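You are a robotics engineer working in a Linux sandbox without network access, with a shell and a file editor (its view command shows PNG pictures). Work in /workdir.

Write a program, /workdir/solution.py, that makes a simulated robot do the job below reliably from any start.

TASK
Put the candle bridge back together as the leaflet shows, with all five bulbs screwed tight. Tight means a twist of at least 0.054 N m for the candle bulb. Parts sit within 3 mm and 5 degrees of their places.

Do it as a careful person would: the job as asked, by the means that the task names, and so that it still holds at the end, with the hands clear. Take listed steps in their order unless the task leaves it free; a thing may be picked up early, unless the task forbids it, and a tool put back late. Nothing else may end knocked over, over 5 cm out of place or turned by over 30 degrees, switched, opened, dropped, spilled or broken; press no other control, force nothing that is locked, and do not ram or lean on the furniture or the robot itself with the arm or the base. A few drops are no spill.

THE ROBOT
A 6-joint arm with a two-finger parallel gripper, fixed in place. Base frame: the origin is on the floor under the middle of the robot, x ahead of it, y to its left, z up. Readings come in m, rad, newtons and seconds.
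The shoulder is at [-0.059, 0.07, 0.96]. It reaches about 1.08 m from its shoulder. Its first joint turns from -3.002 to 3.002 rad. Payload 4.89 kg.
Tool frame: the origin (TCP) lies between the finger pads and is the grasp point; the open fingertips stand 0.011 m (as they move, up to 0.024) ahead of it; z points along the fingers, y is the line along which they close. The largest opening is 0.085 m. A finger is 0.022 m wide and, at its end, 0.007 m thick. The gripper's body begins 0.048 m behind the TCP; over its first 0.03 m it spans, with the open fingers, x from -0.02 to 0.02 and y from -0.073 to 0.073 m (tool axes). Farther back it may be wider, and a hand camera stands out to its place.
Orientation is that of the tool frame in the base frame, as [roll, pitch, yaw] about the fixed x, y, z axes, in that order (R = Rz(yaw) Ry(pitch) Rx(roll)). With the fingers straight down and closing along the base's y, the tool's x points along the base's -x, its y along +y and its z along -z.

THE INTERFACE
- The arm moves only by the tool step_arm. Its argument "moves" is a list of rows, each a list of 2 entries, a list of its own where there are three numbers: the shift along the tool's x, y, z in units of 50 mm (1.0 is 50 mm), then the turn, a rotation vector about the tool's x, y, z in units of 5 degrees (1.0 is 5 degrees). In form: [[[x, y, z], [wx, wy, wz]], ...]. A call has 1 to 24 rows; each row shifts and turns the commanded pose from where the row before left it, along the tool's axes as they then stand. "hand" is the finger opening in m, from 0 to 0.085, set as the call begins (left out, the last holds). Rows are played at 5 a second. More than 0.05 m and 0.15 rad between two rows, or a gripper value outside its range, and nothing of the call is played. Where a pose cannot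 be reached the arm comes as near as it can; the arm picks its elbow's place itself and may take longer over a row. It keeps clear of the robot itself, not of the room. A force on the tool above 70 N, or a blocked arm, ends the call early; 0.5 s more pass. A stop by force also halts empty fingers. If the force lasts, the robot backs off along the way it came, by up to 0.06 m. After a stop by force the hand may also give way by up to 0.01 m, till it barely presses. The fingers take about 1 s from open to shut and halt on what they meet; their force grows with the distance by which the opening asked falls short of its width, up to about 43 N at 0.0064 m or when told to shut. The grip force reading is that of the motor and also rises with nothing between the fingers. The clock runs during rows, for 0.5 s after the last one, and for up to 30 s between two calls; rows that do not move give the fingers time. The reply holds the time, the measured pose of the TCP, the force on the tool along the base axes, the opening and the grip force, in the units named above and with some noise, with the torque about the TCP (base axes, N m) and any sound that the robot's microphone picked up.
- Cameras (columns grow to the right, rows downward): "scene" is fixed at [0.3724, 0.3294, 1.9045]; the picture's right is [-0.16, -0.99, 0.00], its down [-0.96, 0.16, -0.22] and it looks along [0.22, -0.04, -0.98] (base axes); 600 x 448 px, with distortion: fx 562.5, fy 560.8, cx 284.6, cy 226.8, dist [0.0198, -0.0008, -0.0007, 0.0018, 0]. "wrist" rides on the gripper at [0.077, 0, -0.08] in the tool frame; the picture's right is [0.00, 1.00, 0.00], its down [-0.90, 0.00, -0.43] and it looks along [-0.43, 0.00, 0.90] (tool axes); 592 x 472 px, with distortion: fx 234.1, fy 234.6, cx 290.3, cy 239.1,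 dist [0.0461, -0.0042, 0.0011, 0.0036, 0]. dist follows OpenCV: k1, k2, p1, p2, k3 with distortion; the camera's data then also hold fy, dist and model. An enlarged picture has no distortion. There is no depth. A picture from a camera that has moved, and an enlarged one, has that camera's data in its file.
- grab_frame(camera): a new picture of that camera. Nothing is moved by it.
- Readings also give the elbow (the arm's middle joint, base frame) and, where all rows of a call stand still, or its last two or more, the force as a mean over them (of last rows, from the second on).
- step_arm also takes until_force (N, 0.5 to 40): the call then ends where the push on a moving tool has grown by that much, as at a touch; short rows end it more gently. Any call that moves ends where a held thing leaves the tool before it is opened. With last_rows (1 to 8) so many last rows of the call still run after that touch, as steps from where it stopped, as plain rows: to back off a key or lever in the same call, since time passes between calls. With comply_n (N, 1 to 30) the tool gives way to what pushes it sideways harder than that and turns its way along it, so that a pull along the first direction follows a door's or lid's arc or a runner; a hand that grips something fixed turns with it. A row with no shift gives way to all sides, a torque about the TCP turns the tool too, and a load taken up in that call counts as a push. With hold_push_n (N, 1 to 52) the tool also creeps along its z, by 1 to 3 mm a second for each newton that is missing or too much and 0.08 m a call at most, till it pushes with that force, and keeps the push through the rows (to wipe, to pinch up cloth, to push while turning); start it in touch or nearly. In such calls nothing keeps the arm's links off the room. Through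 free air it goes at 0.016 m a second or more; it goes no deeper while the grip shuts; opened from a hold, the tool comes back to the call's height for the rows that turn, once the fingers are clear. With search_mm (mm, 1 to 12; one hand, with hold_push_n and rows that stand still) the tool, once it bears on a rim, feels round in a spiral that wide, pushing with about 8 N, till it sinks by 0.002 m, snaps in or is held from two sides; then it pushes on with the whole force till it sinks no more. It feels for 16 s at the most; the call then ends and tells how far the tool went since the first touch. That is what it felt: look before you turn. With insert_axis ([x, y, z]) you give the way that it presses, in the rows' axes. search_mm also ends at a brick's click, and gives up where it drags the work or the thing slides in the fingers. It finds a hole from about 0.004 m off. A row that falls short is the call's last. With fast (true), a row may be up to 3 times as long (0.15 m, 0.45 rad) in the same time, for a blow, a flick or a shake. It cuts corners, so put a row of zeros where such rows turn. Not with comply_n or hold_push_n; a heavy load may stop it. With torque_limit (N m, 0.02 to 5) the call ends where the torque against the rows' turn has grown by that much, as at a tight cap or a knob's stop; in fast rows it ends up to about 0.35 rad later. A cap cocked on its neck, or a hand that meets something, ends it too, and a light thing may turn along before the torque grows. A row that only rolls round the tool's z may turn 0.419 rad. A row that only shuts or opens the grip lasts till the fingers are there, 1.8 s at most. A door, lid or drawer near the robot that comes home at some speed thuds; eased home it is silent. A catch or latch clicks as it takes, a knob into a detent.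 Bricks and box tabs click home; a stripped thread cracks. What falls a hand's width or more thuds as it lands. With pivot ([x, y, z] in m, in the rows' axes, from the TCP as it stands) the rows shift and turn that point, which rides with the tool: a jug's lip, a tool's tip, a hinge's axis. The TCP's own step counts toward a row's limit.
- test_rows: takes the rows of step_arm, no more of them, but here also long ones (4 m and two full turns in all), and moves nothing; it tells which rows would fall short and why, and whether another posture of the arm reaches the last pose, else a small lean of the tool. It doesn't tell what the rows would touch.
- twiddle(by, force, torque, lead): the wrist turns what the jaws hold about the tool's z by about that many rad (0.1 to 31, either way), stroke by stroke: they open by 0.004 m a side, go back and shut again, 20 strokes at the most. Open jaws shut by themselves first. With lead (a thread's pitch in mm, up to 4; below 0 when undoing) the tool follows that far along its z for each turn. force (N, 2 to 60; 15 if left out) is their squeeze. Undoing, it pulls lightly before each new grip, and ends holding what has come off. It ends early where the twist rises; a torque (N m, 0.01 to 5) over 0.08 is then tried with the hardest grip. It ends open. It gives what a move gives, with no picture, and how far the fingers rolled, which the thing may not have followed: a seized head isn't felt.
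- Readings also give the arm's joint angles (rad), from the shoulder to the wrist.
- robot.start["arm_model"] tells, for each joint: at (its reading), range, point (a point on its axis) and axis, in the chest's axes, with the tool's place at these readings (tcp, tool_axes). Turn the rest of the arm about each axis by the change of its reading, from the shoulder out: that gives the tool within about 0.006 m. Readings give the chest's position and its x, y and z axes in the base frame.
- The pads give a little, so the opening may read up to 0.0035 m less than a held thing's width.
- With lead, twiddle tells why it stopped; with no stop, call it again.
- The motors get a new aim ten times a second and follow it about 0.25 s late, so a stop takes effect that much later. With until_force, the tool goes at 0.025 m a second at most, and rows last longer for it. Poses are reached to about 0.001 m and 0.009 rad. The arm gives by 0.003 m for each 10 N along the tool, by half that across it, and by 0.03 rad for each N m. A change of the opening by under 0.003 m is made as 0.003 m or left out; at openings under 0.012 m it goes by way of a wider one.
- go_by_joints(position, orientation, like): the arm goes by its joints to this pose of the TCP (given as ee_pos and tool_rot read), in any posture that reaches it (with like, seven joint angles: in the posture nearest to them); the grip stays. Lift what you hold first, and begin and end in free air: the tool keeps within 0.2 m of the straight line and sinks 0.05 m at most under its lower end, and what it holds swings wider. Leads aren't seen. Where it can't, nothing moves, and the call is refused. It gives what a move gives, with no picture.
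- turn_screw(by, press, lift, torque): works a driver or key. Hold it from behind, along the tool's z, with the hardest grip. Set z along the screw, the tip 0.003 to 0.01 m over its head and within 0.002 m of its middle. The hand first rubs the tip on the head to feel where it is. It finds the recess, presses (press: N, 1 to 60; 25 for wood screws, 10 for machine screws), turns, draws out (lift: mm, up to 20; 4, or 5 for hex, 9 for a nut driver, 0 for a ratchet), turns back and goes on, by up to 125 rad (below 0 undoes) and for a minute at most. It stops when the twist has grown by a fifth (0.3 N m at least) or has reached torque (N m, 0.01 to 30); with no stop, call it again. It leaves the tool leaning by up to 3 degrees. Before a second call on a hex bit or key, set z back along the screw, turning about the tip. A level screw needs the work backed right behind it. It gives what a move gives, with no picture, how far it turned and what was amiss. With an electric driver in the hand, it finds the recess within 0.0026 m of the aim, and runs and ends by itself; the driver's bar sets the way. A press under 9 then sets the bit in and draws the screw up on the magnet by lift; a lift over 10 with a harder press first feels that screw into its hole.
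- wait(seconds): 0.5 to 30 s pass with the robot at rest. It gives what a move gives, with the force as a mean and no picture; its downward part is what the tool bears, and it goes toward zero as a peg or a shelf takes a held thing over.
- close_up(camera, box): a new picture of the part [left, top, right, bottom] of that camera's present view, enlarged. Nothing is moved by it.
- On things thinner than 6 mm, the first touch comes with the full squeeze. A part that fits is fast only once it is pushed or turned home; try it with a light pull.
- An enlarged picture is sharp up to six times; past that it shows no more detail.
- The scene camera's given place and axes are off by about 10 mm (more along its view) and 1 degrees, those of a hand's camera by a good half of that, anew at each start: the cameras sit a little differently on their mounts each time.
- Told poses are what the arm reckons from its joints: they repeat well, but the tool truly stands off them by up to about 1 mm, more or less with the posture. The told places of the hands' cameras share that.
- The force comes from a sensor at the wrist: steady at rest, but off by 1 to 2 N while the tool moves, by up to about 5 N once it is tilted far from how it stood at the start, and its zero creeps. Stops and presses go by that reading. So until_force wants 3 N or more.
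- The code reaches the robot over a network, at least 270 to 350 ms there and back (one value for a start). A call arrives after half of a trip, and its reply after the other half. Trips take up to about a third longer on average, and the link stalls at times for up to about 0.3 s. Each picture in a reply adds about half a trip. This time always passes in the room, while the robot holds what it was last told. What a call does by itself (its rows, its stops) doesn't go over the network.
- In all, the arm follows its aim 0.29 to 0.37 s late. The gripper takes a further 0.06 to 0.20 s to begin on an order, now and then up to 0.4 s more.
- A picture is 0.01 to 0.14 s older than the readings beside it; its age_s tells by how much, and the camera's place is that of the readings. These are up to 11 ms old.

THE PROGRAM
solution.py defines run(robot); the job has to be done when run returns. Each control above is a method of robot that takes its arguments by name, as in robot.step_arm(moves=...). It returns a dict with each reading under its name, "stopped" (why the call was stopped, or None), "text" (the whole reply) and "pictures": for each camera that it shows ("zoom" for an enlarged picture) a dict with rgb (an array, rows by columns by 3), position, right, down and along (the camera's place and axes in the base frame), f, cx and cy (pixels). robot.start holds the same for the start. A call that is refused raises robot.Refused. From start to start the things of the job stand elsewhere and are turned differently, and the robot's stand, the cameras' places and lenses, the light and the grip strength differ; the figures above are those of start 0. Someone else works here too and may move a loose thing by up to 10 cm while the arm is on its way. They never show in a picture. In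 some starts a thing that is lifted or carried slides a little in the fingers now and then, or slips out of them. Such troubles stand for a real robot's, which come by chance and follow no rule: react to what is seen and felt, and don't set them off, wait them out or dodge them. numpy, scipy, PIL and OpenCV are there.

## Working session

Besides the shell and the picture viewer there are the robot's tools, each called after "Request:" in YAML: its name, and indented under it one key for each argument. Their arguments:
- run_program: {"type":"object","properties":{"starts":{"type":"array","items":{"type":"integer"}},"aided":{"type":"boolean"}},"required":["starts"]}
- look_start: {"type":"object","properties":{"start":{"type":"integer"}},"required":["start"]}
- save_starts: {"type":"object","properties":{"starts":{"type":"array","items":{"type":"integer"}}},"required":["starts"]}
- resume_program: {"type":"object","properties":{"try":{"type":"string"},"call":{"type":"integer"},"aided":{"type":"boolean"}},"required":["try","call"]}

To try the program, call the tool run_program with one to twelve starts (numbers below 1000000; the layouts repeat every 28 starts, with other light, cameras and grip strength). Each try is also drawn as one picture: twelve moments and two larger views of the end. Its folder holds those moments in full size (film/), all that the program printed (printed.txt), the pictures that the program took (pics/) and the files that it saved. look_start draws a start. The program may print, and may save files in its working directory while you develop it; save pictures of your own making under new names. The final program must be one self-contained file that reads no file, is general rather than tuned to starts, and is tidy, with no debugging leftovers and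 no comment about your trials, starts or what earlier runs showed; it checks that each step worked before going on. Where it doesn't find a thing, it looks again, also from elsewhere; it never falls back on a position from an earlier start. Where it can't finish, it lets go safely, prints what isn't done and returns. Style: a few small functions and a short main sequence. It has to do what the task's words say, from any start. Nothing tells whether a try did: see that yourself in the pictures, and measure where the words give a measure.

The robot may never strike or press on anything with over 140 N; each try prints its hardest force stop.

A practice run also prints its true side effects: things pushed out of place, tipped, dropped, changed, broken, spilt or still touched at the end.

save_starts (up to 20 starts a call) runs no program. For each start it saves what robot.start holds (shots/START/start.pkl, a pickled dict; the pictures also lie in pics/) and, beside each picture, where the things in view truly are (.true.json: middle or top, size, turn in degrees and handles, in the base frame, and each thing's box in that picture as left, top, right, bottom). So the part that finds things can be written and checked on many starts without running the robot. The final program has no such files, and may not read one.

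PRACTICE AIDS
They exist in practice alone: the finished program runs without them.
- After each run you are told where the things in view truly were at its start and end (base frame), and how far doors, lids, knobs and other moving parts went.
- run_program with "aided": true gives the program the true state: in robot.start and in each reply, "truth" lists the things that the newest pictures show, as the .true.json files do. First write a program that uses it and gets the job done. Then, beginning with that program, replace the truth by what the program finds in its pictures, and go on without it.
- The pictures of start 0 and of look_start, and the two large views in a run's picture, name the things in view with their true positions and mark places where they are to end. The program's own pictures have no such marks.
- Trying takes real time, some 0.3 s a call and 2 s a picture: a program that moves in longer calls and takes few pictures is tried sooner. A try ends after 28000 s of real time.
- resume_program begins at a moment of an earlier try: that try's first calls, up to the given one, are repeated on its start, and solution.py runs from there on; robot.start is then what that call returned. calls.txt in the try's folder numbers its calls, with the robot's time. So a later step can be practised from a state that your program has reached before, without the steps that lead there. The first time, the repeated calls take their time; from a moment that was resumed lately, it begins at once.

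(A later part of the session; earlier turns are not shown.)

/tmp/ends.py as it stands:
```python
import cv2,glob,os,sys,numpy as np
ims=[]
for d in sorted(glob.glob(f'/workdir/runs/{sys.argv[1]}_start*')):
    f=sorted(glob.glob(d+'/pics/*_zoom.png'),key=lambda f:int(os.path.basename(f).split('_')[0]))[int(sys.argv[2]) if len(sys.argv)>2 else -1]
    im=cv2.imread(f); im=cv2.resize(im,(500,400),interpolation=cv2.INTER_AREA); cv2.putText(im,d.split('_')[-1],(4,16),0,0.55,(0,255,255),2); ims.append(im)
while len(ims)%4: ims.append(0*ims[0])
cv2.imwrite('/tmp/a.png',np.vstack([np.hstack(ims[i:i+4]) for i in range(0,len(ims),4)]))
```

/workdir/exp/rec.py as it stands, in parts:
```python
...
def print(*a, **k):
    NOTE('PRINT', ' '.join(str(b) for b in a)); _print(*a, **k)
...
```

View /tmp/b.png

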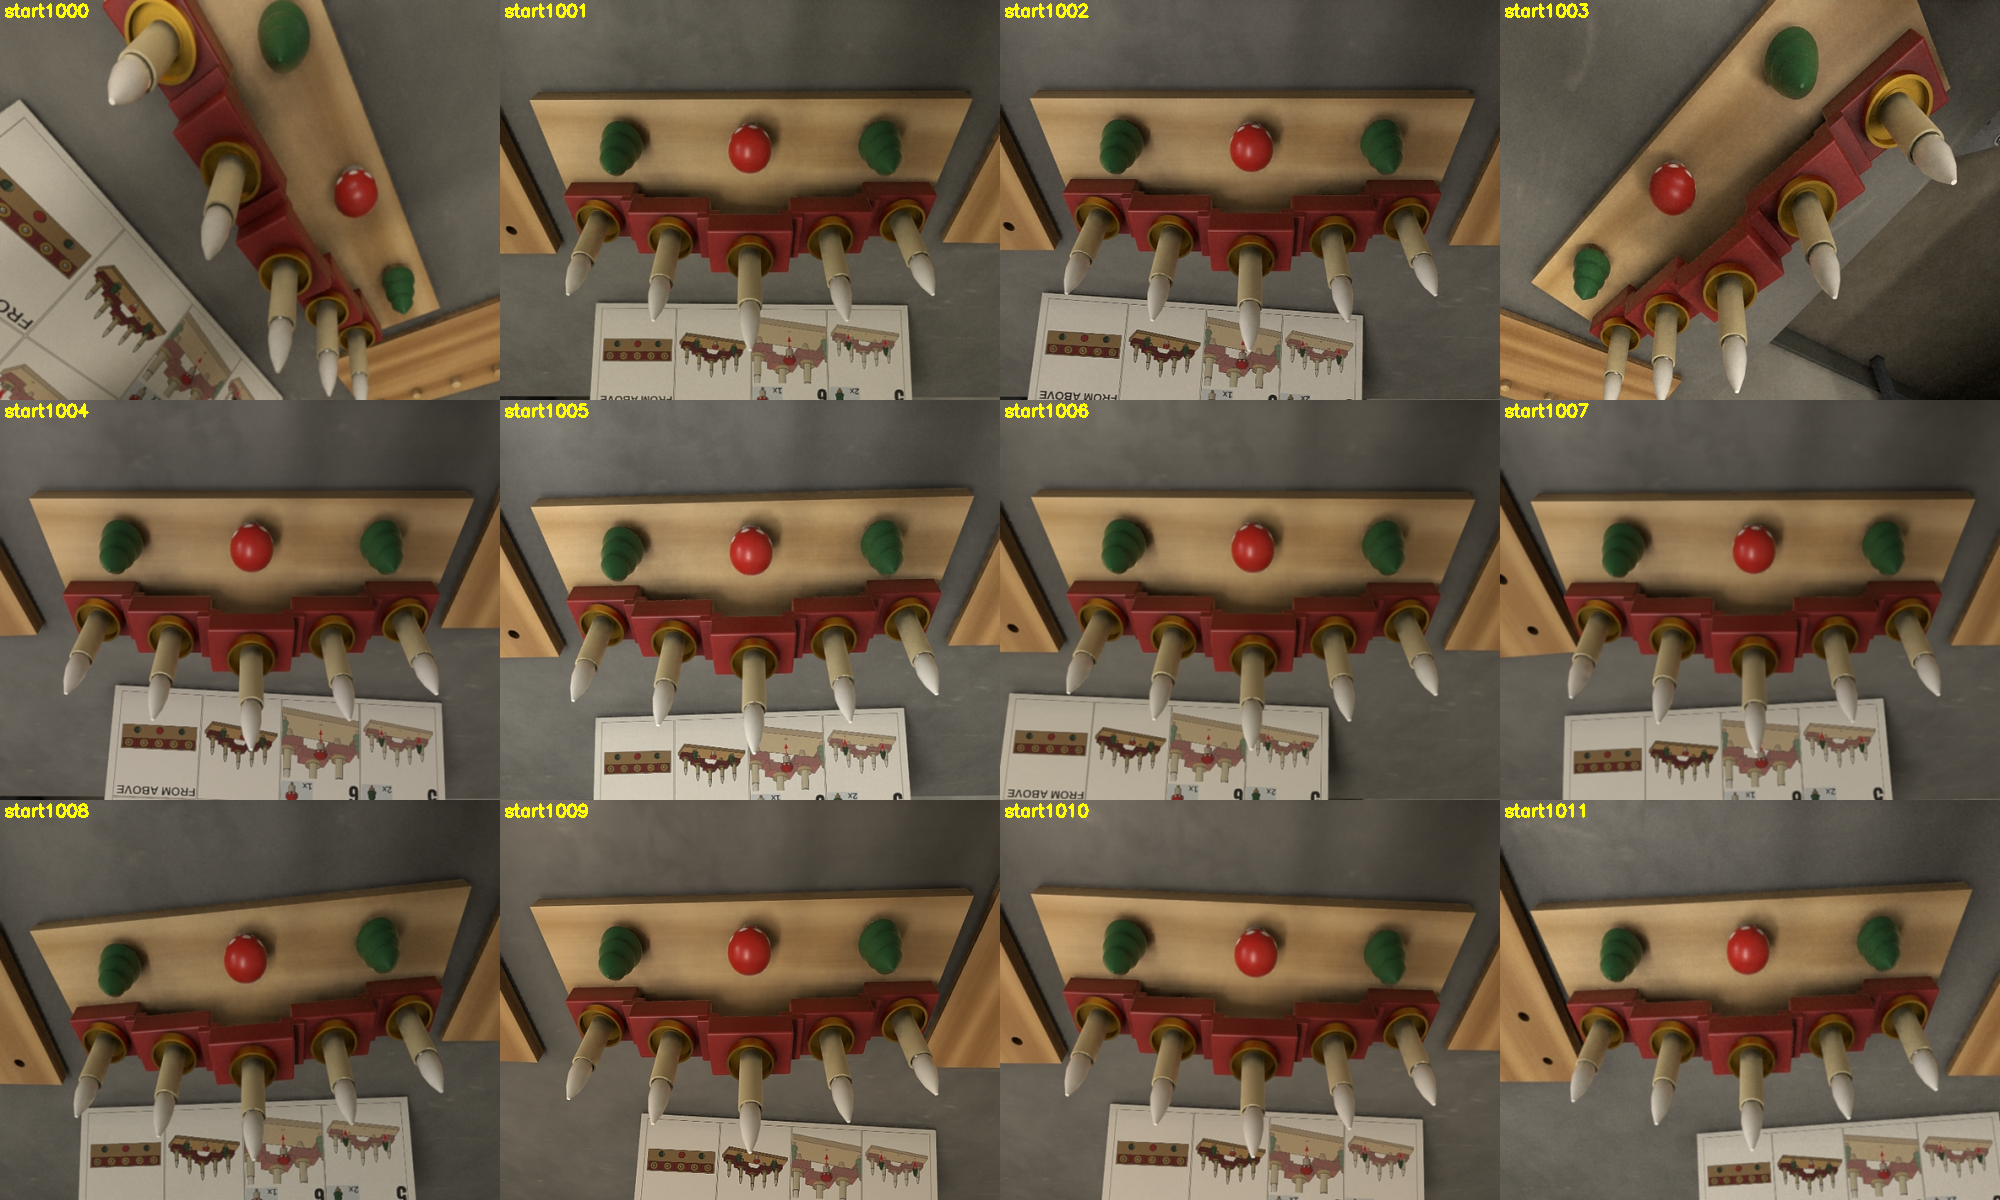

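View /tmp/c.png

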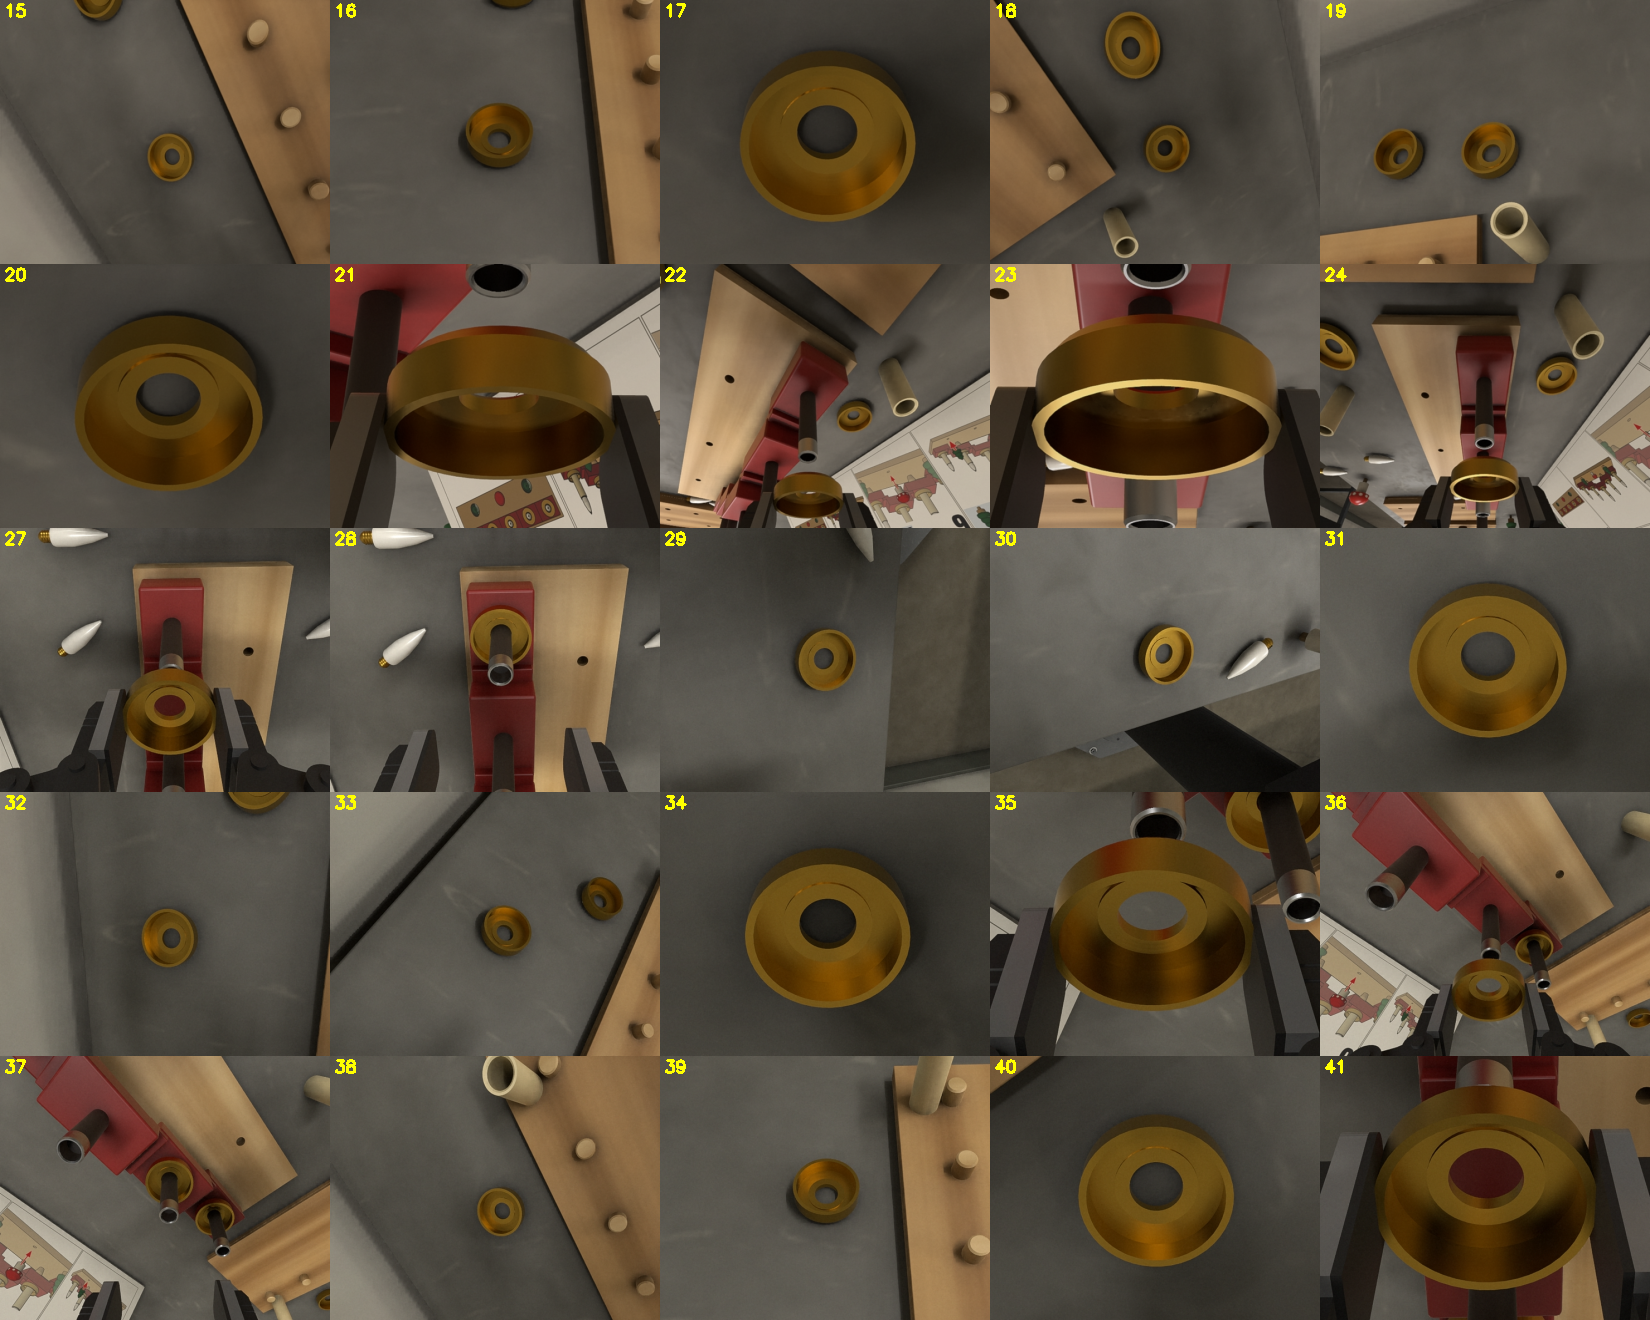

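Request:
run_program:
  starts: [1012,1013,1014,1015,1016,1017,1018,1019,1020,1021,1022,1023]

```text
start 1012: the program ran to its end; ended at 1669 s after 450 calls; force stops 0; side effects: none; picture: runs/052_start1012/film.png
truly, at the start (base frame, m): candle bridge middle [0.657, 0.16, 0.821], turned -91.0 degrees; drip ring middle [0.436, 0.169, 0.746], turned 137.0 degrees; candle sleeve middle [0.553, 0.422, 0.782], turned -138.0 degrees; drip ring middle [0.532, 0.231, 0.746], turned 98.0 degrees; candle sleeve middle [0.513, 0.437, 0.782], turned -129.0 degrees; drip ring middle [0.603, 0.603, 0.746], turned 168.0 degrees; candle sleeve middle [0.566, 0.301, 0.77], turned -56.0 degrees; drip ring middle [0.502, 0.589, 0.746], turned -57.0 degrees; candle sleeve middle [0.629, 0.368, 0.77], turned 28.0 degrees; drip ring middle [0.713, 0.588, 0.746], turned 149.0 degrees; candle sleeve middle [0.503, 0.361, 0.77], turned 10.0 degrees; fir tree middle [0.465, -0.165, 0.777], turned 107.0 degrees; toadstool middle [0.552, -0.002, 0.768], turned 118.0 degrees; fir tree middle [0.554, 0.067, 0.777], turned -31.0 degrees; candle bulb middle [0.427, 0.055, 0.748], turned 159.0 degrees; candle bulb middle [0.421, 0.008, 0.748], turned -34.0 degrees
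truly, at the end (base frame, m): candle bridge middle [0.659, 0.16, 0.821], turned -91.0 degrees; drip ring middle [0.685, 0.02, 0.791], turned 78.0 degrees; candle sleeve middle [0.689, 0.16, 0.873], turned -137.0 degrees; drip ring middle [0.692, 0.3, 0.791], turned 125.0 degrees; candle sleeve middle [0.687, 0.09, 0.846], turned -125.0 degrees; drip ring middle [0.69, 0.229, 0.818], turned 92.0 degrees; candle sleeve middle [0.686, 0.02, 0.819], turned -51.0 degrees; drip ring middle [0.687, 0.09, 0.818], turned -111.0 degrees; candle sleeve middle [0.691, 0.299, 0.819], turned 25.0 degrees; drip ring middle [0.688, 0.159, 0.845], turned 152.0 degrees; candle sleeve middle [0.69, 0.23, 0.846], turned 6.0 degrees; fir tree middle [0.625, 0.055, 0.785], turned -72.0 degrees; toadstool middle [0.626, 0.161, 0.776], turned 58.0 degrees; fir tree middle [0.629, 0.266, 0.785], turned 105.0 degrees; candle bulb middle [0.687, 0.089, 0.891], turned -21.0 degrees; candle bulb middle [0.69, 0.229, 0.891], turned 147.0 degrees
candle bulb at +0 mm: no candle bulb is in view
the candle bridge is together and its bulbs are tight

start 1013: the program ran to its end; ended at 1712 s after 473 calls; force stops 0; side effects: none; picture: runs/052_start1013/film.png
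truly, at the start (base frame, m): candle bridge middle [0.694, 0.259, 0.821], turned -93.0 degrees; drip ring middle [0.837, 0.703, 0.746], turned 20.0 degrees; candle sleeve middle [0.49, 0.537, 0.77], turned 35.0 degrees; drip ring middle [0.492, 0.381, 0.746], turned 125.0 degrees; candle sleeve middle [0.551, 0.402, 0.77], turned -74.0 degrees; drip ring middle [0.617, 0.702, 0.746], turned 172.0 degrees; candle sleeve middle [0.81, 0.512, 0.77], turned 154.0 degrees; drip ring middle [0.818, 0.421, 0.746], turned 107.0 degrees; candle sleeve middle [0.508, 0.47, 0.77], turned 154.0 degrees; drip ring middle [0.708, 0.679, 0.746], turned -167.0 degrees; candle sleeve middle [0.64, 0.484, 0.77], turned 39.0 degrees; fir tree middle [0.5, -0.102, 0.777], turned 15.0 degrees; toadstool middle [0.516, 0.134, 0.768], turned -12.0 degrees; fir tree middle [0.94, 0.004, 0.777], turned 125.0 degrees; candle bulb middle [0.851, 0.044, 0.748], turned -109.0 degrees; candle bulb middle [0.543, -0.1, 0.748], turned -3.0 degrees
truly, at the end (base frame, m): candle bridge middle [0.693, 0.257, 0.821], turned -94.0 degrees; drip ring middle [0.733, 0.395, 0.791], turned -74.0 degrees; candle sleeve middle [0.723, 0.256, 0.873], turned 31.0 degrees; drip ring middle [0.728, 0.325, 0.818], turned 136.0 degrees; candle sleeve middle [0.719, 0.186, 0.846], turned -71.0 degrees; drip ring middle [0.723, 0.256, 0.845], turned -164.0 degrees; candle sleeve middle [0.733, 0.395, 0.819], turned 154.0 degrees; drip ring middle [0.714, 0.116, 0.791], turned 85.0 degrees; candle sleeve middle [0.728, 0.325, 0.846], turned 159.0 degrees; drip ring middle [0.718, 0.186, 0.818], turned -135.0 degrees; candle sleeve middle [0.714, 0.116, 0.819], turned 35.0 degrees; fir tree middle [0.654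, 0.155, 0.785], turned 53.0 degrees; toadstool middle [0.661, 0.26, 0.776], turned 116.0 degrees; fir tree middle [0.669, 0.364, 0.785], turned 143.0 degrees; candle bulb middle [0.733, 0.395, 0.864], turned 109.0 degrees; candle bulb middle [0.723, 0.255, 0.918], turned -106.0 degrees
drip ring at +140 mm: the fingers did not get hold of the drip ring
the candle bridge is together and its bulbs are tight

start 1014: the program ran to its end; ended at 1662 s after 428 calls; force stops 0; side effects: none; picture: runs/052_start1014/film.png
truly, at the start (base frame, m): candle bridge middle [0.645, 0.099, 0.821], turned -171.0 degrees; drip ring middle [0.855, 0.512, 0.746], turned -100.0 degrees; candle sleeve middle [0.793, 0.338, 0.77], turned -170.0 degrees; drip ring middle [0.709, 0.599, 0.746], turned 132.0 degrees; candle sleeve middle [0.711, 0.287, 0.77], turned 163.0 degrees; drip ring middle [0.714, 0.381, 0.752], turned 42.0 degrees; candle sleeve middle [0.76, 0.315, 0.77], turned -100.0 degrees; drip ring middle [0.495, 0.327, 0.746], turned -109.0 degrees; candle sleeve middle [0.86, 0.415, 0.77], turned -81.0 degrees; drip ring middle [0.53, 0.236, 0.746], turned -93.0 degrees; candle sleeve middle [0.639, 0.284, 0.77], turned 144.0 degrees; fir tree middle [0.495, -0.073, 0.777], turned -102.0 degrees; toadstool middle [0.942, -0.107, 0.754], turned -80.0 degrees; fir tree middle [0.715, -0.191, 0.777], turned 154.0 degrees; candle bulb middle [0.473, -0.177, 0.748], turned -11.0 degrees; candle bulb middle [0.484, -0.028, 0.748], turned -65.0 degrees
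truly, at the end (base frame, m): candle bridge middle [0.643, 0.098, 0.821], turned -171.0 degrees; drip ring middle [0.718, 0.079, 0.818], turned -100.0 degrees; candle sleeve middle [0.648, 0.068, 0.873], turned -164.0 degrees; drip ring middle [0.579, 0.057, 0.818], turned 137.0 degrees; candle sleeve middle [0.718, 0.08, 0.846], turned 162.0 degrees; drip ring middle [0.649, 0.068, 0.845], turned 43.0 degrees; candle sleeve middle [0.58, 0.057, 0.846], turned -95.0 degrees; drip ring middle [0.51, 0.046, 0.791], turned -43.0 degrees; candle sleeve middle [0.51, 0.046, 0.819], turned -82.0 degrees; drip ring middle [0.787, 0.091, 0.791], turned -27.0 degrees; candle sleeve middle [0.787, 0.091, 0.819], turned 144.0 degrees; fir tree middle [0.742, 0.147, 0.785], turned 83.0 degrees; toadstool middle [0.639, 0.13, 0.776], turned 23.0 degrees; fir tree middle [0.535, 0.113, 0.785], turned 154.0 degrees; candle bulb middle [0.786, 0.091, 0.864], turned 68.0 degrees; candle bulb middle [0.579, 0.057, 0.891], turned 124.0 degrees
the candle bridge is together and its bulbs are tight

start 1015: the program ran to its end; ended at 1749 s after 467 calls; force stops 0; side effects: none; picture: runs/052_start1015/film.png
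truly, at the start (base frame, m): candle bridge middle [0.75, 0.273, 0.821], turned -92.0 degrees; drip ring middle [0.609, 0.44, 0.746], turned -176.0 degrees; candle sleeve middle [0.589, 0.662, 0.77], turned 112.0 degrees; drip ring middle [0.522, 0.372, 0.746], turned -24.0 degrees; candle sleeve middle [0.618, 0.549, 0.782], turned -101.0 degrees; drip ring middle [0.882, 0.671, 0.746], turned -9.0 degrees; candle sleeve middle [0.503, 0.488, 0.77], turned 146.0 degrees; drip ring middle [0.616, 0.335, 0.746], turned 29.0 degrees; candle sleeve middle [0.685, 0.48, 0.77], turned -166.0 degrees; drip ring middle [0.849, 0.517, 0.746], turned -14.0 degrees; candle sleeve middle [0.535, 0.665, 0.77], turned 15.0 degrees; fir tree middle [0.645, 0.11, 0.777], turned -99.0 degrees; toadstool middle [0.481, 0.102, 0.768], turned -104.0 degrees; fir tree middle [0.512, 0.213, 0.777], turned 97.0 degrees; candle bulb middle [0.635, 0.183, 0.748], turned 11.0 degrees; candle bulb middle [0.593, 0.185, 0.748], turned 20.0 degrees
truly, at the end (base frame, m): candle bridge middle [0.75, 0.272, 0.821], turned -92.0 degrees; drip ring middle [0.775, 0.132, 0.791], turned -108.0 degrees; candle sleeve middle [0.778, 0.202, 0.846], turned 113.0 degrees; drip ring middle [0.782, 0.341, 0.818], turned -26.0 degrees; candle sleeve middle [0.775, 0.131, 0.819], turned -100.0 degrees; drip ring middle [0.78, 0.271, 0.845], turned 87.0 degrees; candle sleeve middle [0.783, 0.341, 0.846], turned 141.0 degrees; drip ring middle [0.784, 0.411, 0.791], turned -10.0 degrees; candle sleeve middle [0.784, 0.411, 0.819], turned -169.0 degrees; drip ring middle [0.778, 0.202, 0.818], turned -60.0 degrees; candle sleeve middle [0.78, 0.271, 0.873], turned 10.0 degrees; fir tree middle [0.715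, 0.169, 0.785], turned -13.0 degrees; toadstool middle [0.718, 0.274, 0.776], turned 155.0 degrees; fir tree middle [0.721, 0.378, 0.785], turned -178.0 degrees; candle bulb middle [0.78, 0.271, 0.918], turned -173.0 degrees; candle bulb middle [0.778, 0.201, 0.891], turned -163.0 degrees
drip ring at +140 mm: stopped in row 6: the held thing left the tool; the commanded pose is now the measured one
drip ring at +140 mm: the drip ring has slipped out of the fingers
drip ring at +140 mm: the fingers did not get hold of the drip ring
the candle bridge is together and its bulbs are tight

start 1016: the program ran to its end; ended at 1619 s after 435 calls; force stops 0; side effects: none; picture: runs/052_start1016/film.png
truly, at the start (base frame, m): candle bridge middle [0.595, 0.315, 0.821], turned -87.0 degrees; drip ring middle [0.772, 0.579, 0.746], turned -173.0 degrees; candle sleeve middle [0.49, 0.356, 0.77], turned 5.0 degrees; drip ring middle [0.427, 0.506, 0.746], turned -110.0 degrees; candle sleeve middle [0.731, 0.509, 0.77], turned -72.0 degrees; drip ring middle [0.708, 0.391, 0.746], turned -156.0 degrees; candle sleeve middle [0.483, 0.411, 0.77], turned 32.0 degrees; drip ring middle [0.648, 0.752, 0.746], turned 158.0 degrees; candle sleeve middle [0.716, 0.731, 0.77], turned 176.0 degrees; drip ring middle [0.674, 0.555, 0.758], turned -136.0 degrees; candle sleeve middle [0.564, 0.717, 0.77], turned 114.0 degrees; fir tree middle [0.426, 0.251, 0.777], turned 160.0 degrees; toadstool middle [0.49, 0.213, 0.768], turned 88.0 degrees; fir tree middle [0.732, 0.079, 0.777], turned 146.0 degrees; candle bulb middle [0.689, 0.25, 0.748], turned -62.0 degrees; candle bulb middle [0.374, 0.128, 0.748], turned 119.0 degrees
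truly, at the end (base frame, m): candle bridge middle [0.595, 0.315, 0.821], turned -87.0 degrees; drip ring middle [0.632, 0.177, 0.791], turned -173.0 degrees; candle sleeve middle [0.628, 0.247, 0.846], turned 10.0 degrees; drip ring middle [0.628, 0.247, 0.818], turned -79.0 degrees; candle sleeve middle [0.618, 0.456, 0.819], turned -75.0 degrees; drip ring middle [0.617, 0.456, 0.791], turned 139.0 degrees; candle sleeve middle [0.625, 0.316, 0.873], turned 36.0 degrees; drip ring middle [0.621, 0.387, 0.818], turned -156.0 degrees; candle sleeve middle [0.621, 0.387, 0.846], turned 173.0 degrees; drip ring middle [0.625, 0.316, 0.845], turned -140.0 degrees; candle sleeve middle [0.632, 0.177, 0.819], turned 117.0 degrees; fir tree middle [0.558, 0.418, 0.785], turned -111.0 degrees; toadstool middle [0.563, 0.313, 0.776], turned -162.0 degrees; fir tree middle [0.568, 0.209, 0.785], turned -76.0 degrees; candle bulb middle [0.628, 0.247, 0.891], turned 175.0 degrees; candle bulb middle [0.632, 0.177, 0.864], turned -54.0 degrees
candle bulb at +0 mm: no candle bulb is in view
the candle bridge is together and its bulbs are tight

start 1017: the program ran to its end; ended at 1838 s after 496 calls; force stops 0; side effects: none; picture: runs/052_start1017/film.png
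truly, at the start (base frame, m): candle bridge middle [0.605, 0.28, 0.821], turned -90.0 degrees; drip ring middle [0.388, 0.523, 0.746], turned 93.0 degrees; candle sleeve middle [0.571, 0.697, 0.77], turned 32.0 degrees; drip ring middle [0.77, 0.606, 0.746], turned -170.0 degrees; candle sleeve middle [0.583, 0.599, 0.782], turned 126.0 degrees; drip ring middle [0.707, 0.329, 0.746], turned 145.0 degrees; candle sleeve middle [0.729, 0.472, 0.77], turned -57.0 degrees; drip ring middle [0.635, 0.584, 0.758], turned 115.0 degrees; candle sleeve middle [0.382, 0.451, 0.77], turned -26.0 degrees; drip ring middle [0.467, 0.281, 0.746], turned -72.0 degrees; candle sleeve middle [0.504, 0.458, 0.749], turned 4.0 degrees; fir tree middle [0.783, 0.042, 0.755], turned -91.0 degrees; toadstool middle [0.483, 0.172, 0.768], turned -103.0 degrees; fir tree middle [0.637, -0.117, 0.764], turned 40.0 degrees; candle bulb middle [0.702, 0.18, 0.748], turned -129.0 degrees; candle bulb middle [0.488, 0.239, 0.748], turned -94.0 degrees
truly, at the end (base frame, m): candle bridge middle [0.601, 0.283, 0.821], turned -90.0 degrees; drip ring middle [0.631, 0.353, 0.818], turned 167.0 degrees; candle sleeve middle [0.631, 0.353, 0.846], turned 30.0 degrees; drip ring middle [0.631, 0.423, 0.791], turned -137.0 degrees; candle sleeve middle [0.632, 0.214, 0.846], turned 130.0 degrees; drip ring middle [0.632, 0.144, 0.791], turned 81.0 degrees; candle sleeve middle [0.631, 0.423, 0.819], turned -62.0 degrees; drip ring middle [0.631, 0.283, 0.845], turned 115.0 degrees; candle sleeve middle [0.632, 0.143, 0.819], turned -35.0 degrees; drip ring middle [0.631, 0.214, 0.818], turned -69.0 degrees; candle sleeve middle [0.631, 0.283, 0.873], turned 14.0 degrees; fir tree middle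 [0.568, 0.387, 0.785], turned -94.0 degrees; toadstool middle [0.569, 0.283, 0.776], turned 124.0 degrees; fir tree middle [0.569, 0.177, 0.785], turned 155.0 degrees; candle bulb middle [0.632, 0.143, 0.864], turned -93.0 degrees; candle bulb middle [0.631, 0.423, 0.864], turned 91.0 degrees
looking again: a board is not in view
candle bulb at +140 mm: the candle bulb is not in its seat
the candle bridge is together and its bulbs are tight

start 1018: the program ran to its end; ended at 1735 s after 458 calls; force stops 0; side effects: none; picture: runs/052_start1018/film.png
truly, at the start (base frame, m): candle bridge middle [0.608, 0.179, 0.821], turned -169.0 degrees; drip ring middle [0.547, 0.45, 0.746], turned 36.0 degrees; candle sleeve middle [0.631, 0.381, 0.77], turned 160.0 degrees; drip ring middle [0.856, 0.692, 0.746], turned -44.0 degrees; candle sleeve middle [0.778, 0.371, 0.77], turned 148.0 degrees; drip ring middle [0.882, 0.572, 0.746], turned 93.0 degrees; candle sleeve middle [0.57, 0.666, 0.77], turned -148.0 degrees; drip ring middle [0.491, 0.696, 0.746], turned 148.0 degrees; candle sleeve middle [0.617, 0.639, 0.782], turned 41.0 degrees; drip ring middle [0.809, 0.618, 0.746], turned -117.0 degrees; candle sleeve middle [0.792, 0.315, 0.77], turned -30.0 degrees; fir tree middle [0.515, -0.045, 0.787], turned -90.0 degrees; toadstool middle [0.436, -0.071, 0.768], turned 78.0 degrees; fir tree middle [0.824, -0.006, 0.777], turned 12.0 degrees; candle bulb middle [0.494, -0.099, 0.748], turned 165.0 degrees; candle bulb middle [0.415, -0.01, 0.748], turned -79.0 degrees
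truly, at the end (base frame, m): candle bridge middle [0.607, 0.178, 0.821], turned -169.0 degrees; drip ring middle [0.613, 0.149, 0.845], turned 33.0 degrees; candle sleeve middle [0.75, 0.174, 0.819], turned 161.0 degrees; drip ring middle [0.682, 0.162, 0.818], turned 134.0 degrees; candle sleeve middle [0.681, 0.162, 0.846], turned 142.0 degrees; drip ring middle [0.475, 0.123, 0.791], turned 81.0 degrees; candle sleeve middle [0.613, 0.149, 0.873], turned -150.0 degrees; drip ring middle [0.544, 0.136, 0.818], turned -139.0 degrees; candle sleeve middle [0.544, 0.136, 0.846], turned 43.0 degrees; drip ring middle [0.75, 0.175, 0.791], turned -149.0 degrees; candle sleeve middle [0.475, 0.123, 0.819], turned -35.0 degrees; fir tree middle [0.498, 0.19, 0.785], turned -90.0 degrees; toadstool middle [0.601, 0.209, 0.776], turned 159.0 degrees; fir tree middle [0.704, 0.229, 0.785], turned -2.0 degrees; candle bulb middle [0.544, 0.135, 0.891], turned -112.0 degrees; candle bulb middle [0.475, 0.122, 0.864], turned 103.0 degrees
the candle bridge is together and its bulbs are tight

start 1019: the program ran to its end; ended at 1812 s after 455 calls; force stops 0; side effects: none; picture: runs/052_start1019/film.png
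truly, at the start (base frame, m): candle bridge middle [0.491, 0.244, 0.821], turned -115.0 degrees; drip ring middle [0.672, 0.192, 0.746], turned -174.0 degrees; candle sleeve middle [0.713, 0.582, 0.77], turned 43.0 degrees; drip ring middle [0.497, 0.721, 0.746], turned 90.0 degrees; candle sleeve middle [0.402, 0.539, 0.77], turned 9.0 degrees; drip ring middle [0.424, 0.632, 0.746], turned -58.0 degrees; candle sleeve middle [0.599, 0.548, 0.782], turned 135.0 degrees; drip ring middle [0.724, 0.649, 0.746], turned -105.0 degrees; candle sleeve middle [0.608, 0.653, 0.77], turned -122.0 degrees; drip ring middle [0.54, 0.654, 0.746], turned 173.0 degrees; candle sleeve middle [0.439, 0.515, 0.782], turned 6.0 degrees; fir tree middle [0.651, -0.167, 0.764], turned 1.0 degrees; toadstool middle [0.485, -0.152, 0.768], turned -91.0 degrees; fir tree middle [0.389, -0.125, 0.777], turned -173.0 degrees; candle bulb middle [0.556, 0.024, 0.748], turned -178.0 degrees; candle bulb middle [0.668, 0.107, 0.748], turned 112.0 degrees
truly, at the end (base frame, m): candle bridge middle [0.49, 0.243, 0.821], turned -115.0 degrees; drip ring middle [0.577, 0.357, 0.791], turned -176.0 degrees; candle sleeve middle [0.547, 0.294, 0.846], turned 48.0 degrees; drip ring middle [0.488, 0.167, 0.818], turned 88.0 degrees; candle sleeve middle [0.517, 0.231, 0.873], turned 8.0 degrees; drip ring middle [0.517, 0.231, 0.845], turned -53.0 degrees; candle sleeve middle [0.577, 0.357, 0.819], turned 138.0 degrees; drip ring middle [0.547, 0.294, 0.818], turned -108.0 degrees; candle sleeve middle [0.458, 0.104, 0.819], turned -123.0 degrees; drip ring middle [0.458, 0.104, 0.791], turned 116.0 degrees; candle sleeve middle [0.488, 0.167, 0.846], turned 3.0 degrees; fir tree middle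 [0.416, 0.162, 0.785], turned 62.0 degrees; toadstool middle [0.461, 0.257, 0.776], turned 0.0 degrees; fir tree middle [0.506, 0.352, 0.785], turned -33.0 degrees; candle bulb middle [0.517, 0.23, 0.918], turned -64.0 degrees; candle bulb middle [0.577, 0.357, 0.864], turned 167.0 degrees
the candle bridge is together and its bulbs are tight

start 1020: the program ran to its end; ended at 1748 s after 452 calls; force stops 0; side effects: none; picture: runs/052_start1020/film.png
truly, at the start (base frame, m): candle bridge middle [0.661, 0.184, 0.821], turned -106.0 degrees; drip ring middle [0.785, 0.556, 0.753], turned -18.0 degrees; candle sleeve middle [0.658, 0.531, 0.782], turned 168.0 degrees; drip ring middle [0.688, 0.461, 0.758], turned 87.0 degrees; candle sleeve middle [0.858, 0.303, 0.77], turned 158.0 degrees; drip ring middle [0.829, 0.359, 0.746], turned -126.0 degrees; candle sleeve middle [0.817, 0.492, 0.782], turned 84.0 degrees; drip ring middle [0.57, 0.607, 0.746], turned -81.0 degrees; candle sleeve middle [0.517, 0.42, 0.77], turned -103.0 degrees; drip ring middle [0.82, 0.223, 0.746], turned 71.0 degrees; candle sleeve middle [0.898, 0.539, 0.77], turned 55.0 degrees; fir tree middle [0.827, 0.141, 0.777], turned -15.0 degrees; toadstool middle [0.524, -0.151, 0.768], turned 59.0 degrees; fir tree middle [0.902, -0.066, 0.777], turned -96.0 degrees; candle bulb middle [0.824, -0.008, 0.748], turned -92.0 degrees; candle bulb middle [0.743, -0.022, 0.748], turned 166.0 degrees
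truly, at the end (base frame, m): candle bridge middle [0.66, 0.179, 0.821], turned -106.0 degrees; drip ring middle [0.688, 0.171, 0.845], turned -25.0 degrees; candle sleeve middle [0.67, 0.103, 0.846], turned 167.0 degrees; drip ring middle [0.67, 0.104, 0.818], turned 98.0 degrees; candle sleeve middle [0.688, 0.171, 0.873], turned 157.0 degrees; drip ring middle [0.707, 0.238, 0.818], turned -129.0 degrees; candle sleeve middle [0.651, 0.036, 0.819], turned 80.0 degrees; drip ring middle [0.65, 0.036, 0.791], turned -156.0 degrees; candle sleeve middle [0.726, 0.305, 0.819], turned -101.0 degrees; drip ring middle [0.726, 0.306, 0.791], turned 112.0 degrees; candle sleeve middle [0.707, 0.238, 0.846], turned 51.0 degrees; fir tree middle [0.657, 0.289, 0.785], turned 108.0 degrees; toadstool middle [0.629, 0.187, 0.776], turned 178.0 degrees; fir tree middle [0.601, 0.087, 0.785], turned -175.0 degrees; candle bulb middle [0.651, 0.036, 0.864], turned 157.0 degrees; candle bulb middle [0.689, 0.171, 0.918], turned 55.0 degrees
drip ring at +0 mm: the drip ring is not where it was
candle bulb at -140 mm: the fingers did not get hold of the candle bulb
the candle bridge is together and its bulbs are tight

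start 1021: the program ran to its end; ended at 1713 s after 438 calls; force stops 0; side effects: none; picture: runs/052_start1021/film.png
truly, at the start (base frame, m): candle bridge middle [0.714, 0.246, 0.821], turned -91.0 degrees; drip ring middle [0.507, 0.636, 0.746], turned -42.0 degrees; candle sleeve middle [0.475, 0.435, 0.77], turned 121.0 degrees; drip ring middle [0.582, 0.649, 0.746], turned 172.0 degrees; candle sleeve middle [0.667, 0.57, 0.782], turned 118.0 degrees; drip ring middle [0.597, 0.306, 0.746], turned -63.0 degrees; candle sleeve middle [0.579, 0.396, 0.77], turned -73.0 degrees; drip ring middle [0.716, 0.692, 0.746], turned -36.0 degrees; candle sleeve middle [0.538, 0.526, 0.782], turned -152.0 degrees; drip ring middle [0.785, 0.527, 0.758], turned -14.0 degrees; candle sleeve middle [0.706, 0.515, 0.782], turned -21.0 degrees; fir tree middle [0.551, 0.046, 0.777], turned -12.0 degrees; toadstool middle [0.855, -0.157, 0.768], turned -26.0 degrees; fir tree middle [0.569, 0.157, 0.777], turned -176.0 degrees; candle bulb middle [0.856, -0.058, 0.748], turned -84.0 degrees; candle bulb middle [0.58, 0.216, 0.748], turned -59.0 degrees
truly, at the end (base frame, m): candle bridge middle [0.714, 0.246, 0.821], turned -91.0 degrees; drip ring middle [0.743, 0.175, 0.818], turned 33.0 degrees; candle sleeve middle [0.742, 0.106, 0.819], turned 120.0 degrees; drip ring middle [0.744, 0.316, 0.818], turned 90.0 degrees; candle sleeve middle [0.744, 0.245, 0.873], turned 122.0 degrees; drip ring middle [0.745, 0.385, 0.791], turned -56.0 degrees; candle sleeve middle [0.745, 0.385, 0.819], turned -81.0 degrees; drip ring middle [0.742, 0.105, 0.791], turned 3.0 degrees; candle sleeve middle [0.742, 0.176, 0.846], turned -177.0 degrees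; drip ring middle [0.743, 0.246, 0.845], turned -9.0 degrees; candle sleeve middle [0.744, 0.315, 0.846], turned -21.0 degrees; fir tree middle [0.68, 0.141, 0.785], turned -97.0 degrees; toadstool middle [0.681, 0.246, 0.776], turned 79.0 degrees; fir tree middle [0.683, 0.351, 0.785], turned -80.0 degrees; candle bulb middle [0.745, 0.385, 0.864], turned 163.0 degrees; candle bulb middle [0.742, 0.105, 0.864], turned -127.0 degrees
the candle bridge is together and its bulbs are tight

start 1022: the program ran to its end; ended at 1613 s after 428 calls; force stops 0; side effects: none; picture: runs/052_start1022/film.png
truly, at the start (base frame, m): candle bridge middle [0.698, 0.278, 0.821], turned -92.0 degrees; drip ring middle [0.557, 0.156, 0.746], turned -173.0 degrees; candle sleeve middle [0.597, 0.701, 0.77], turned 32.0 degrees; drip ring middle [0.513, 0.434, 0.746], turned -74.0 degrees; candle sleeve middle [0.839, 0.486, 0.749], turned 5.0 degrees; drip ring middle [0.772, 0.652, 0.758], turned 53.0 degrees; candle sleeve middle [0.544, 0.67, 0.782], turned -79.0 degrees; drip ring middle [0.837, 0.357, 0.746], turned 175.0 degrees; candle sleeve middle [0.778, 0.577, 0.782], turned 160.0 degrees; drip ring middle [0.699, 0.573, 0.758], turned 85.0 degrees; candle sleeve middle [0.863, 0.549, 0.77], turned 93.0 degrees; fir tree middle [0.479, 0.223, 0.777], turned 164.0 degrees; toadstool middle [0.827, -0.007, 0.768], turned 104.0 degrees; fir tree middle [0.494, 0.052, 0.777], turned -138.0 degrees; candle bulb middle [0.618, 0.354, 0.747], turned -117.0 degrees; candle bulb middle [0.476, -0.02, 0.748], turned 101.0 degrees
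truly, at the end (base frame, m): candle bridge middle [0.698, 0.278, 0.821], turned -92.0 degrees; drip ring middle [0.723, 0.137, 0.791], turned -173.0 degrees; candle sleeve middle [0.731, 0.346, 0.846], turned 36.0 degrees; drip ring middle [0.731, 0.346, 0.818], turned -43.0 degrees; candle sleeve middle [0.726, 0.206, 0.846], turned 66.0 degrees; drip ring middle [0.729, 0.277, 0.845], turned 53.0 degrees; candle sleeve middle [0.728, 0.276, 0.873], turned -77.0 degrees; drip ring middle [0.734, 0.416, 0.791], turned 151.0 degrees; candle sleeve middle [0.723, 0.137, 0.819], turned 141.0 degrees; drip ring middle [0.726, 0.207, 0.818], turned 79.0 degrees; candle sleeve middle [0.734, 0.416, 0.819], turned 90.0 degrees; fir tree middle [0.671, 0.384, 0.785], turned 70.0 degrees; toadstool middle [0.666, 0.279, 0.776], turned 167.0 degrees; fir tree middle [0.662, 0.174, 0.785], turned -152.0 degrees; candle bulb middle [0.731, 0.346, 0.891], turned -34.0 degrees; candle bulb middle [0.723, 0.137, 0.864], turned -70.0 degrees
the candle bridge is together and its bulbs are tight

start 1023: the program ran to its end; ended at 1601 s after 429 calls; force stops 0; side effects: none; picture: runs/052_start1023/film.png
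truly, at the start (base frame, m): candle bridge middle [0.655, 0.23, 0.821], turned -90.0 degrees; drip ring middle [0.463, 0.339, 0.746], turned 24.0 degrees; candle sleeve middle [0.485, 0.39, 0.77], turned 3.0 degrees; drip ring middle [0.494, 0.244, 0.746], turned -169.0 degrees; candle sleeve middle [0.439, 0.562, 0.77], turned -60.0 degrees; drip ring middle [0.76, 0.4, 0.746], turned 158.0 degrees; candle sleeve middle [0.652, 0.518, 0.782], turned 123.0 degrees; drip ring middle [0.825, 0.551, 0.746], turned 60.0 degrees; candle sleeve middle [0.745, 0.627, 0.749], turned -3.0 degrees; drip ring middle [0.634, 0.678, 0.746], turned -18.0 degrees; candle sleeve middle [0.56, 0.327, 0.77], turned -144.0 degrees; fir tree middle [0.488, 0.087, 0.777], turned -14.0 degrees; toadstool middle [0.505, -0.149, 0.768], turned -48.0 degrees; fir tree middle [0.765, 0.184, 0.777], turned -129.0 degrees; candle bulb middle [0.477, 0.037, 0.748], turned -18.0 degrees; candle bulb middle [0.428, -0.076, 0.748], turned 46.0 degrees
truly, at the end (base frame, m): candle bridge middle [0.655, 0.23, 0.821], turned -90.0 degrees; drip ring middle [0.684, 0.23, 0.845], turned 25.0 degrees; candle sleeve middle [0.685, 0.16, 0.846], turned 0.0 degrees; drip ring middle [0.684, 0.37, 0.791], turned -168.0 degrees; candle sleeve middle [0.685, 0.09, 0.819], turned -64.0 degrees; drip ring middle [0.685, 0.16, 0.818], turned 94.0 degrees; candle sleeve middle [0.684, 0.3, 0.846], turned 122.0 degrees; drip ring middle [0.685, 0.09, 0.791], turned 92.0 degrees; candle sleeve middle [0.684, 0.23, 0.873], turned 115.0 degrees; drip ring middle [0.684, 0.3, 0.818], turned 23.0 degrees; candle sleeve middle [0.684, 0.371, 0.819], turned -144.0 degrees; fir tree middle [0.623, 0.125, 0.785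], turned -150.0 degrees; toadstool middle [0.623, 0.23, 0.776], turned -96.0 degrees; fir tree middle [0.622, 0.335, 0.785], turned 102.0 degrees; candle bulb middle [0.685, 0.23, 0.918], turned 159.0 degrees; candle bulb middle [0.685, 0.09, 0.864], turned -147.0 degrees
the candle bridge is together and its bulbs are tight
```

```bash
cd /workdir && python3 /tmp/ends.py 052 -2 && python3 -c "
import cv2; cv2.imwrite('/tmp/b.png',cv2.resize(cv2.imread('/tmp/a.png'),None,fx=0.8,fy=0.8,interpolation=cv2.INTER_AREA))"; grep -h "did not get hold" runs/04[6-9]_*/printed.txt | cut -d: -f2 | sort | uniq -c; ls -d runs/04[6-9]_* | wc -l; grep -B3 "did not get hold" runs/04[6-9]_*/notes.txt | grep " grip " | cut -c1-200
python3 - <<'P'
import re
for d in ('052_start1017','052_start1015','052_start1013','052_start1020'):
    L=[l.split() for l in open(f'/workdir/runs/{d}/calls.txt')]
    s='';n=0
    for l in L:
        k=l[3]
        if k=='close_up': s+=f' [{n}]'; n+=1
        elif k=='twiddle': s+='T'
        else: s+='.'
    print(d,s if d.endswith('17') else s[:700] if not d.endswith('20') else s[650:1100],'\n')
P
```

```text
      2  the fingers did not get hold of the candle bulb
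      6  the fingers did not get hold of the drip ring
12
runs/049_start206/notes.txt-v29 c76 grip None 0.71 38.70 39.40 (-1.50 -0.10 1.00)
runs/049_start206/notes.txt-v32 c87 grip stopped in row 8: FORCE 10.81 51.50 39.40 (-0.30 0.00 1.10)
runs/049_start206/notes.txt-v136 c376 grip None 0.35 0.00 50.00 (0.10 -1.10 2.00)
runs/049_start218/notes.txt-v77 c214 grip None 0.83 0.00 15.20 (1.50 -1.60 -0.70)
runs/049_start223/notes.txt-v17 c41 grip None 0.75 0.00 39.40 (-0.20 0.20 0.60)
runs/049_start267/notes.txt-v17 c42 grip None 0.36 0.00 39.40 (-0.20 0.20 0.50)
runs/049_start289/notes.txt-v17 c42 grip None 0.16 0.00 39.40 (0.00 -0.60 1.20)
runs/049_start289/notes.txt-v26 c70 grip None 0.49 38.80 39.40 (0.30 -0.60 0.60)
052_start1017 .. [0]. [1]. [2].. [3]. [4]. [5]. [6]. [7].. [8]. [9].. [10].. [11]. [12]. [13]. [14]. [15]. [16]. [17]. [18]. [19]. [20]..... [21] [22]... [23]. [24]. [25]. [26]..... [27] [28]... [29]. [30]. [31]. [32]..... [33] [34]... [35]. [36]. [37]. [38]..... [39] [40]... [41]. [42]. [43].. [44]..... [45] [46]... [47]. [48]. [49].. [50]..... [51] [52]... [53]. [54]. [55].. [56]..... [57] [58]... [59]. [60]. [61]. [62]..... [63] [64]... [65]. [66]. [67]. [68]..... [69] [70]... [71]. [72]. [73].. [74]..... [75] [76]... [77]. [78]. [79]. [80]..... [81] [82]... [83]. [84].TTT.. [85]. [86]. [87]. [88]..... [89] [90].... [91]. [92]. [93]. [94]. [95]. [96]. [97]. [98]. [99]. [100]. [101] [102]. [103]. [104]. [105]. [106].. [107]...... [108] [109]... [110]. [111].TT.. [112]. [113]. [114]. [115].......... [116]. [117]. [118]...... [119] [120]... [121]. [122].TTT.. [123]. [124]. [125].. [126]........... [127]. [128]. [129]...... [130] [131]... [132]. [133].TT.. [134]. [135]. [136].. [137]......... [138]. [139]. [140]..... [141] [142]... [143]. [144].TT.. [145]. [146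]. [147]. [148]...... [149] [150].... [151]. [152]. [153].. [154]...... [155] [156].... [157]. [158]. [159]. [160]..... [161] [162]... [163]. [164]. [165] 

052_start1015 .. [0]. [1]. [2]. [3]. [4].. [5]. [6].. [7]. [8]. [9]. [10]. [11]. [12]. [13]. [14]. [15]. [16]. [17]..... [18] [19]... [20]. [21]. [22]. [23]...... [24]. [25]. [26]. [27]. [28]. [29]. [30]. [31] [32]. [33]. [34]. [35]. [36]. [37]..... [38]. [39]. [40]..... [41] [42]... [43]. [44]. [45]. [46]..... [47] [48]... [49]. [50]. [51].. [52]..... [53] [54]. [55] [56]... [57]. [58]. [59]...... [60]. [61]........ [62]. [63]... [64]...... [65] [66]... [67]. [68]. [69]. [70]..... [71] [72]... [73]. [74]. [75]. [76]..... [77] [78]... [79]. [80]. [81]. [82]..... [83] [84]... [85]. [86]. [87]. [88]..... [89] [90]... [91]. [92]. [93].. [94]..... [95] [96]... [97]. [98]. [99]. [100]...... [101] [102]... [103 

052_start1013 .. [0]. [1]. [2]. [3]. [4].. [5]. [6]. [7]. [8]. [9]. [10]. [11]. [12]. [13]. [14]. [15]. [16]. [17]..... [18] [19]... [20]. [21]. [22]. [23]..... [24]. [25]. [26]..... [27] [28]. [29] [30]... [31]. [32]. [33]. [34]..... [35] [36]... [37]. [38]. [39]. [40]..... [41] [42]... [43]. [44]. [45]. [46]..... [47] [48]... [49]. [50]. [51]. [52]..... [53] [54]... [55]. [56]. [57].. [58]..... [59] [60]... [61]. [62]. [63]. [64]. [65]..... [66] [67]... [68]. [69]. [70].. [71]..... [72] [73]... [74]. [75]. [76]. [77]..... [78] [79]... [80]. [81]. [82]. [83]..... [84] [85]... [86]. [87].TTT.. [88]. [89]. [90].. [91]...... [92] [93]... [94]. [95].TT.. [96]. [97]. [98].. [99]...... [100] [101]... [102]. [1 

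052_start1020 .. [96]. [97]. [98].. [99]...... [100] [101]... [102]. [103].TTT.. [104]. [105]. [106].. [107].......... [108]. [109]. [110]...... [111] [112]... [113]. [114].TTT.. [115]. [116]. [117]. [118].......... [119]. [120]. [121]...... [122] [123].... [124]. [125].TTT.. [126]. [127]. [128]. [129]...... [130] [131]... [132]. [133]. [134].. [135]..... [136] [137]... [138]. [139]. [140]. [141]...... [142] [143]... [144]. [145]. [146] [147] 
```

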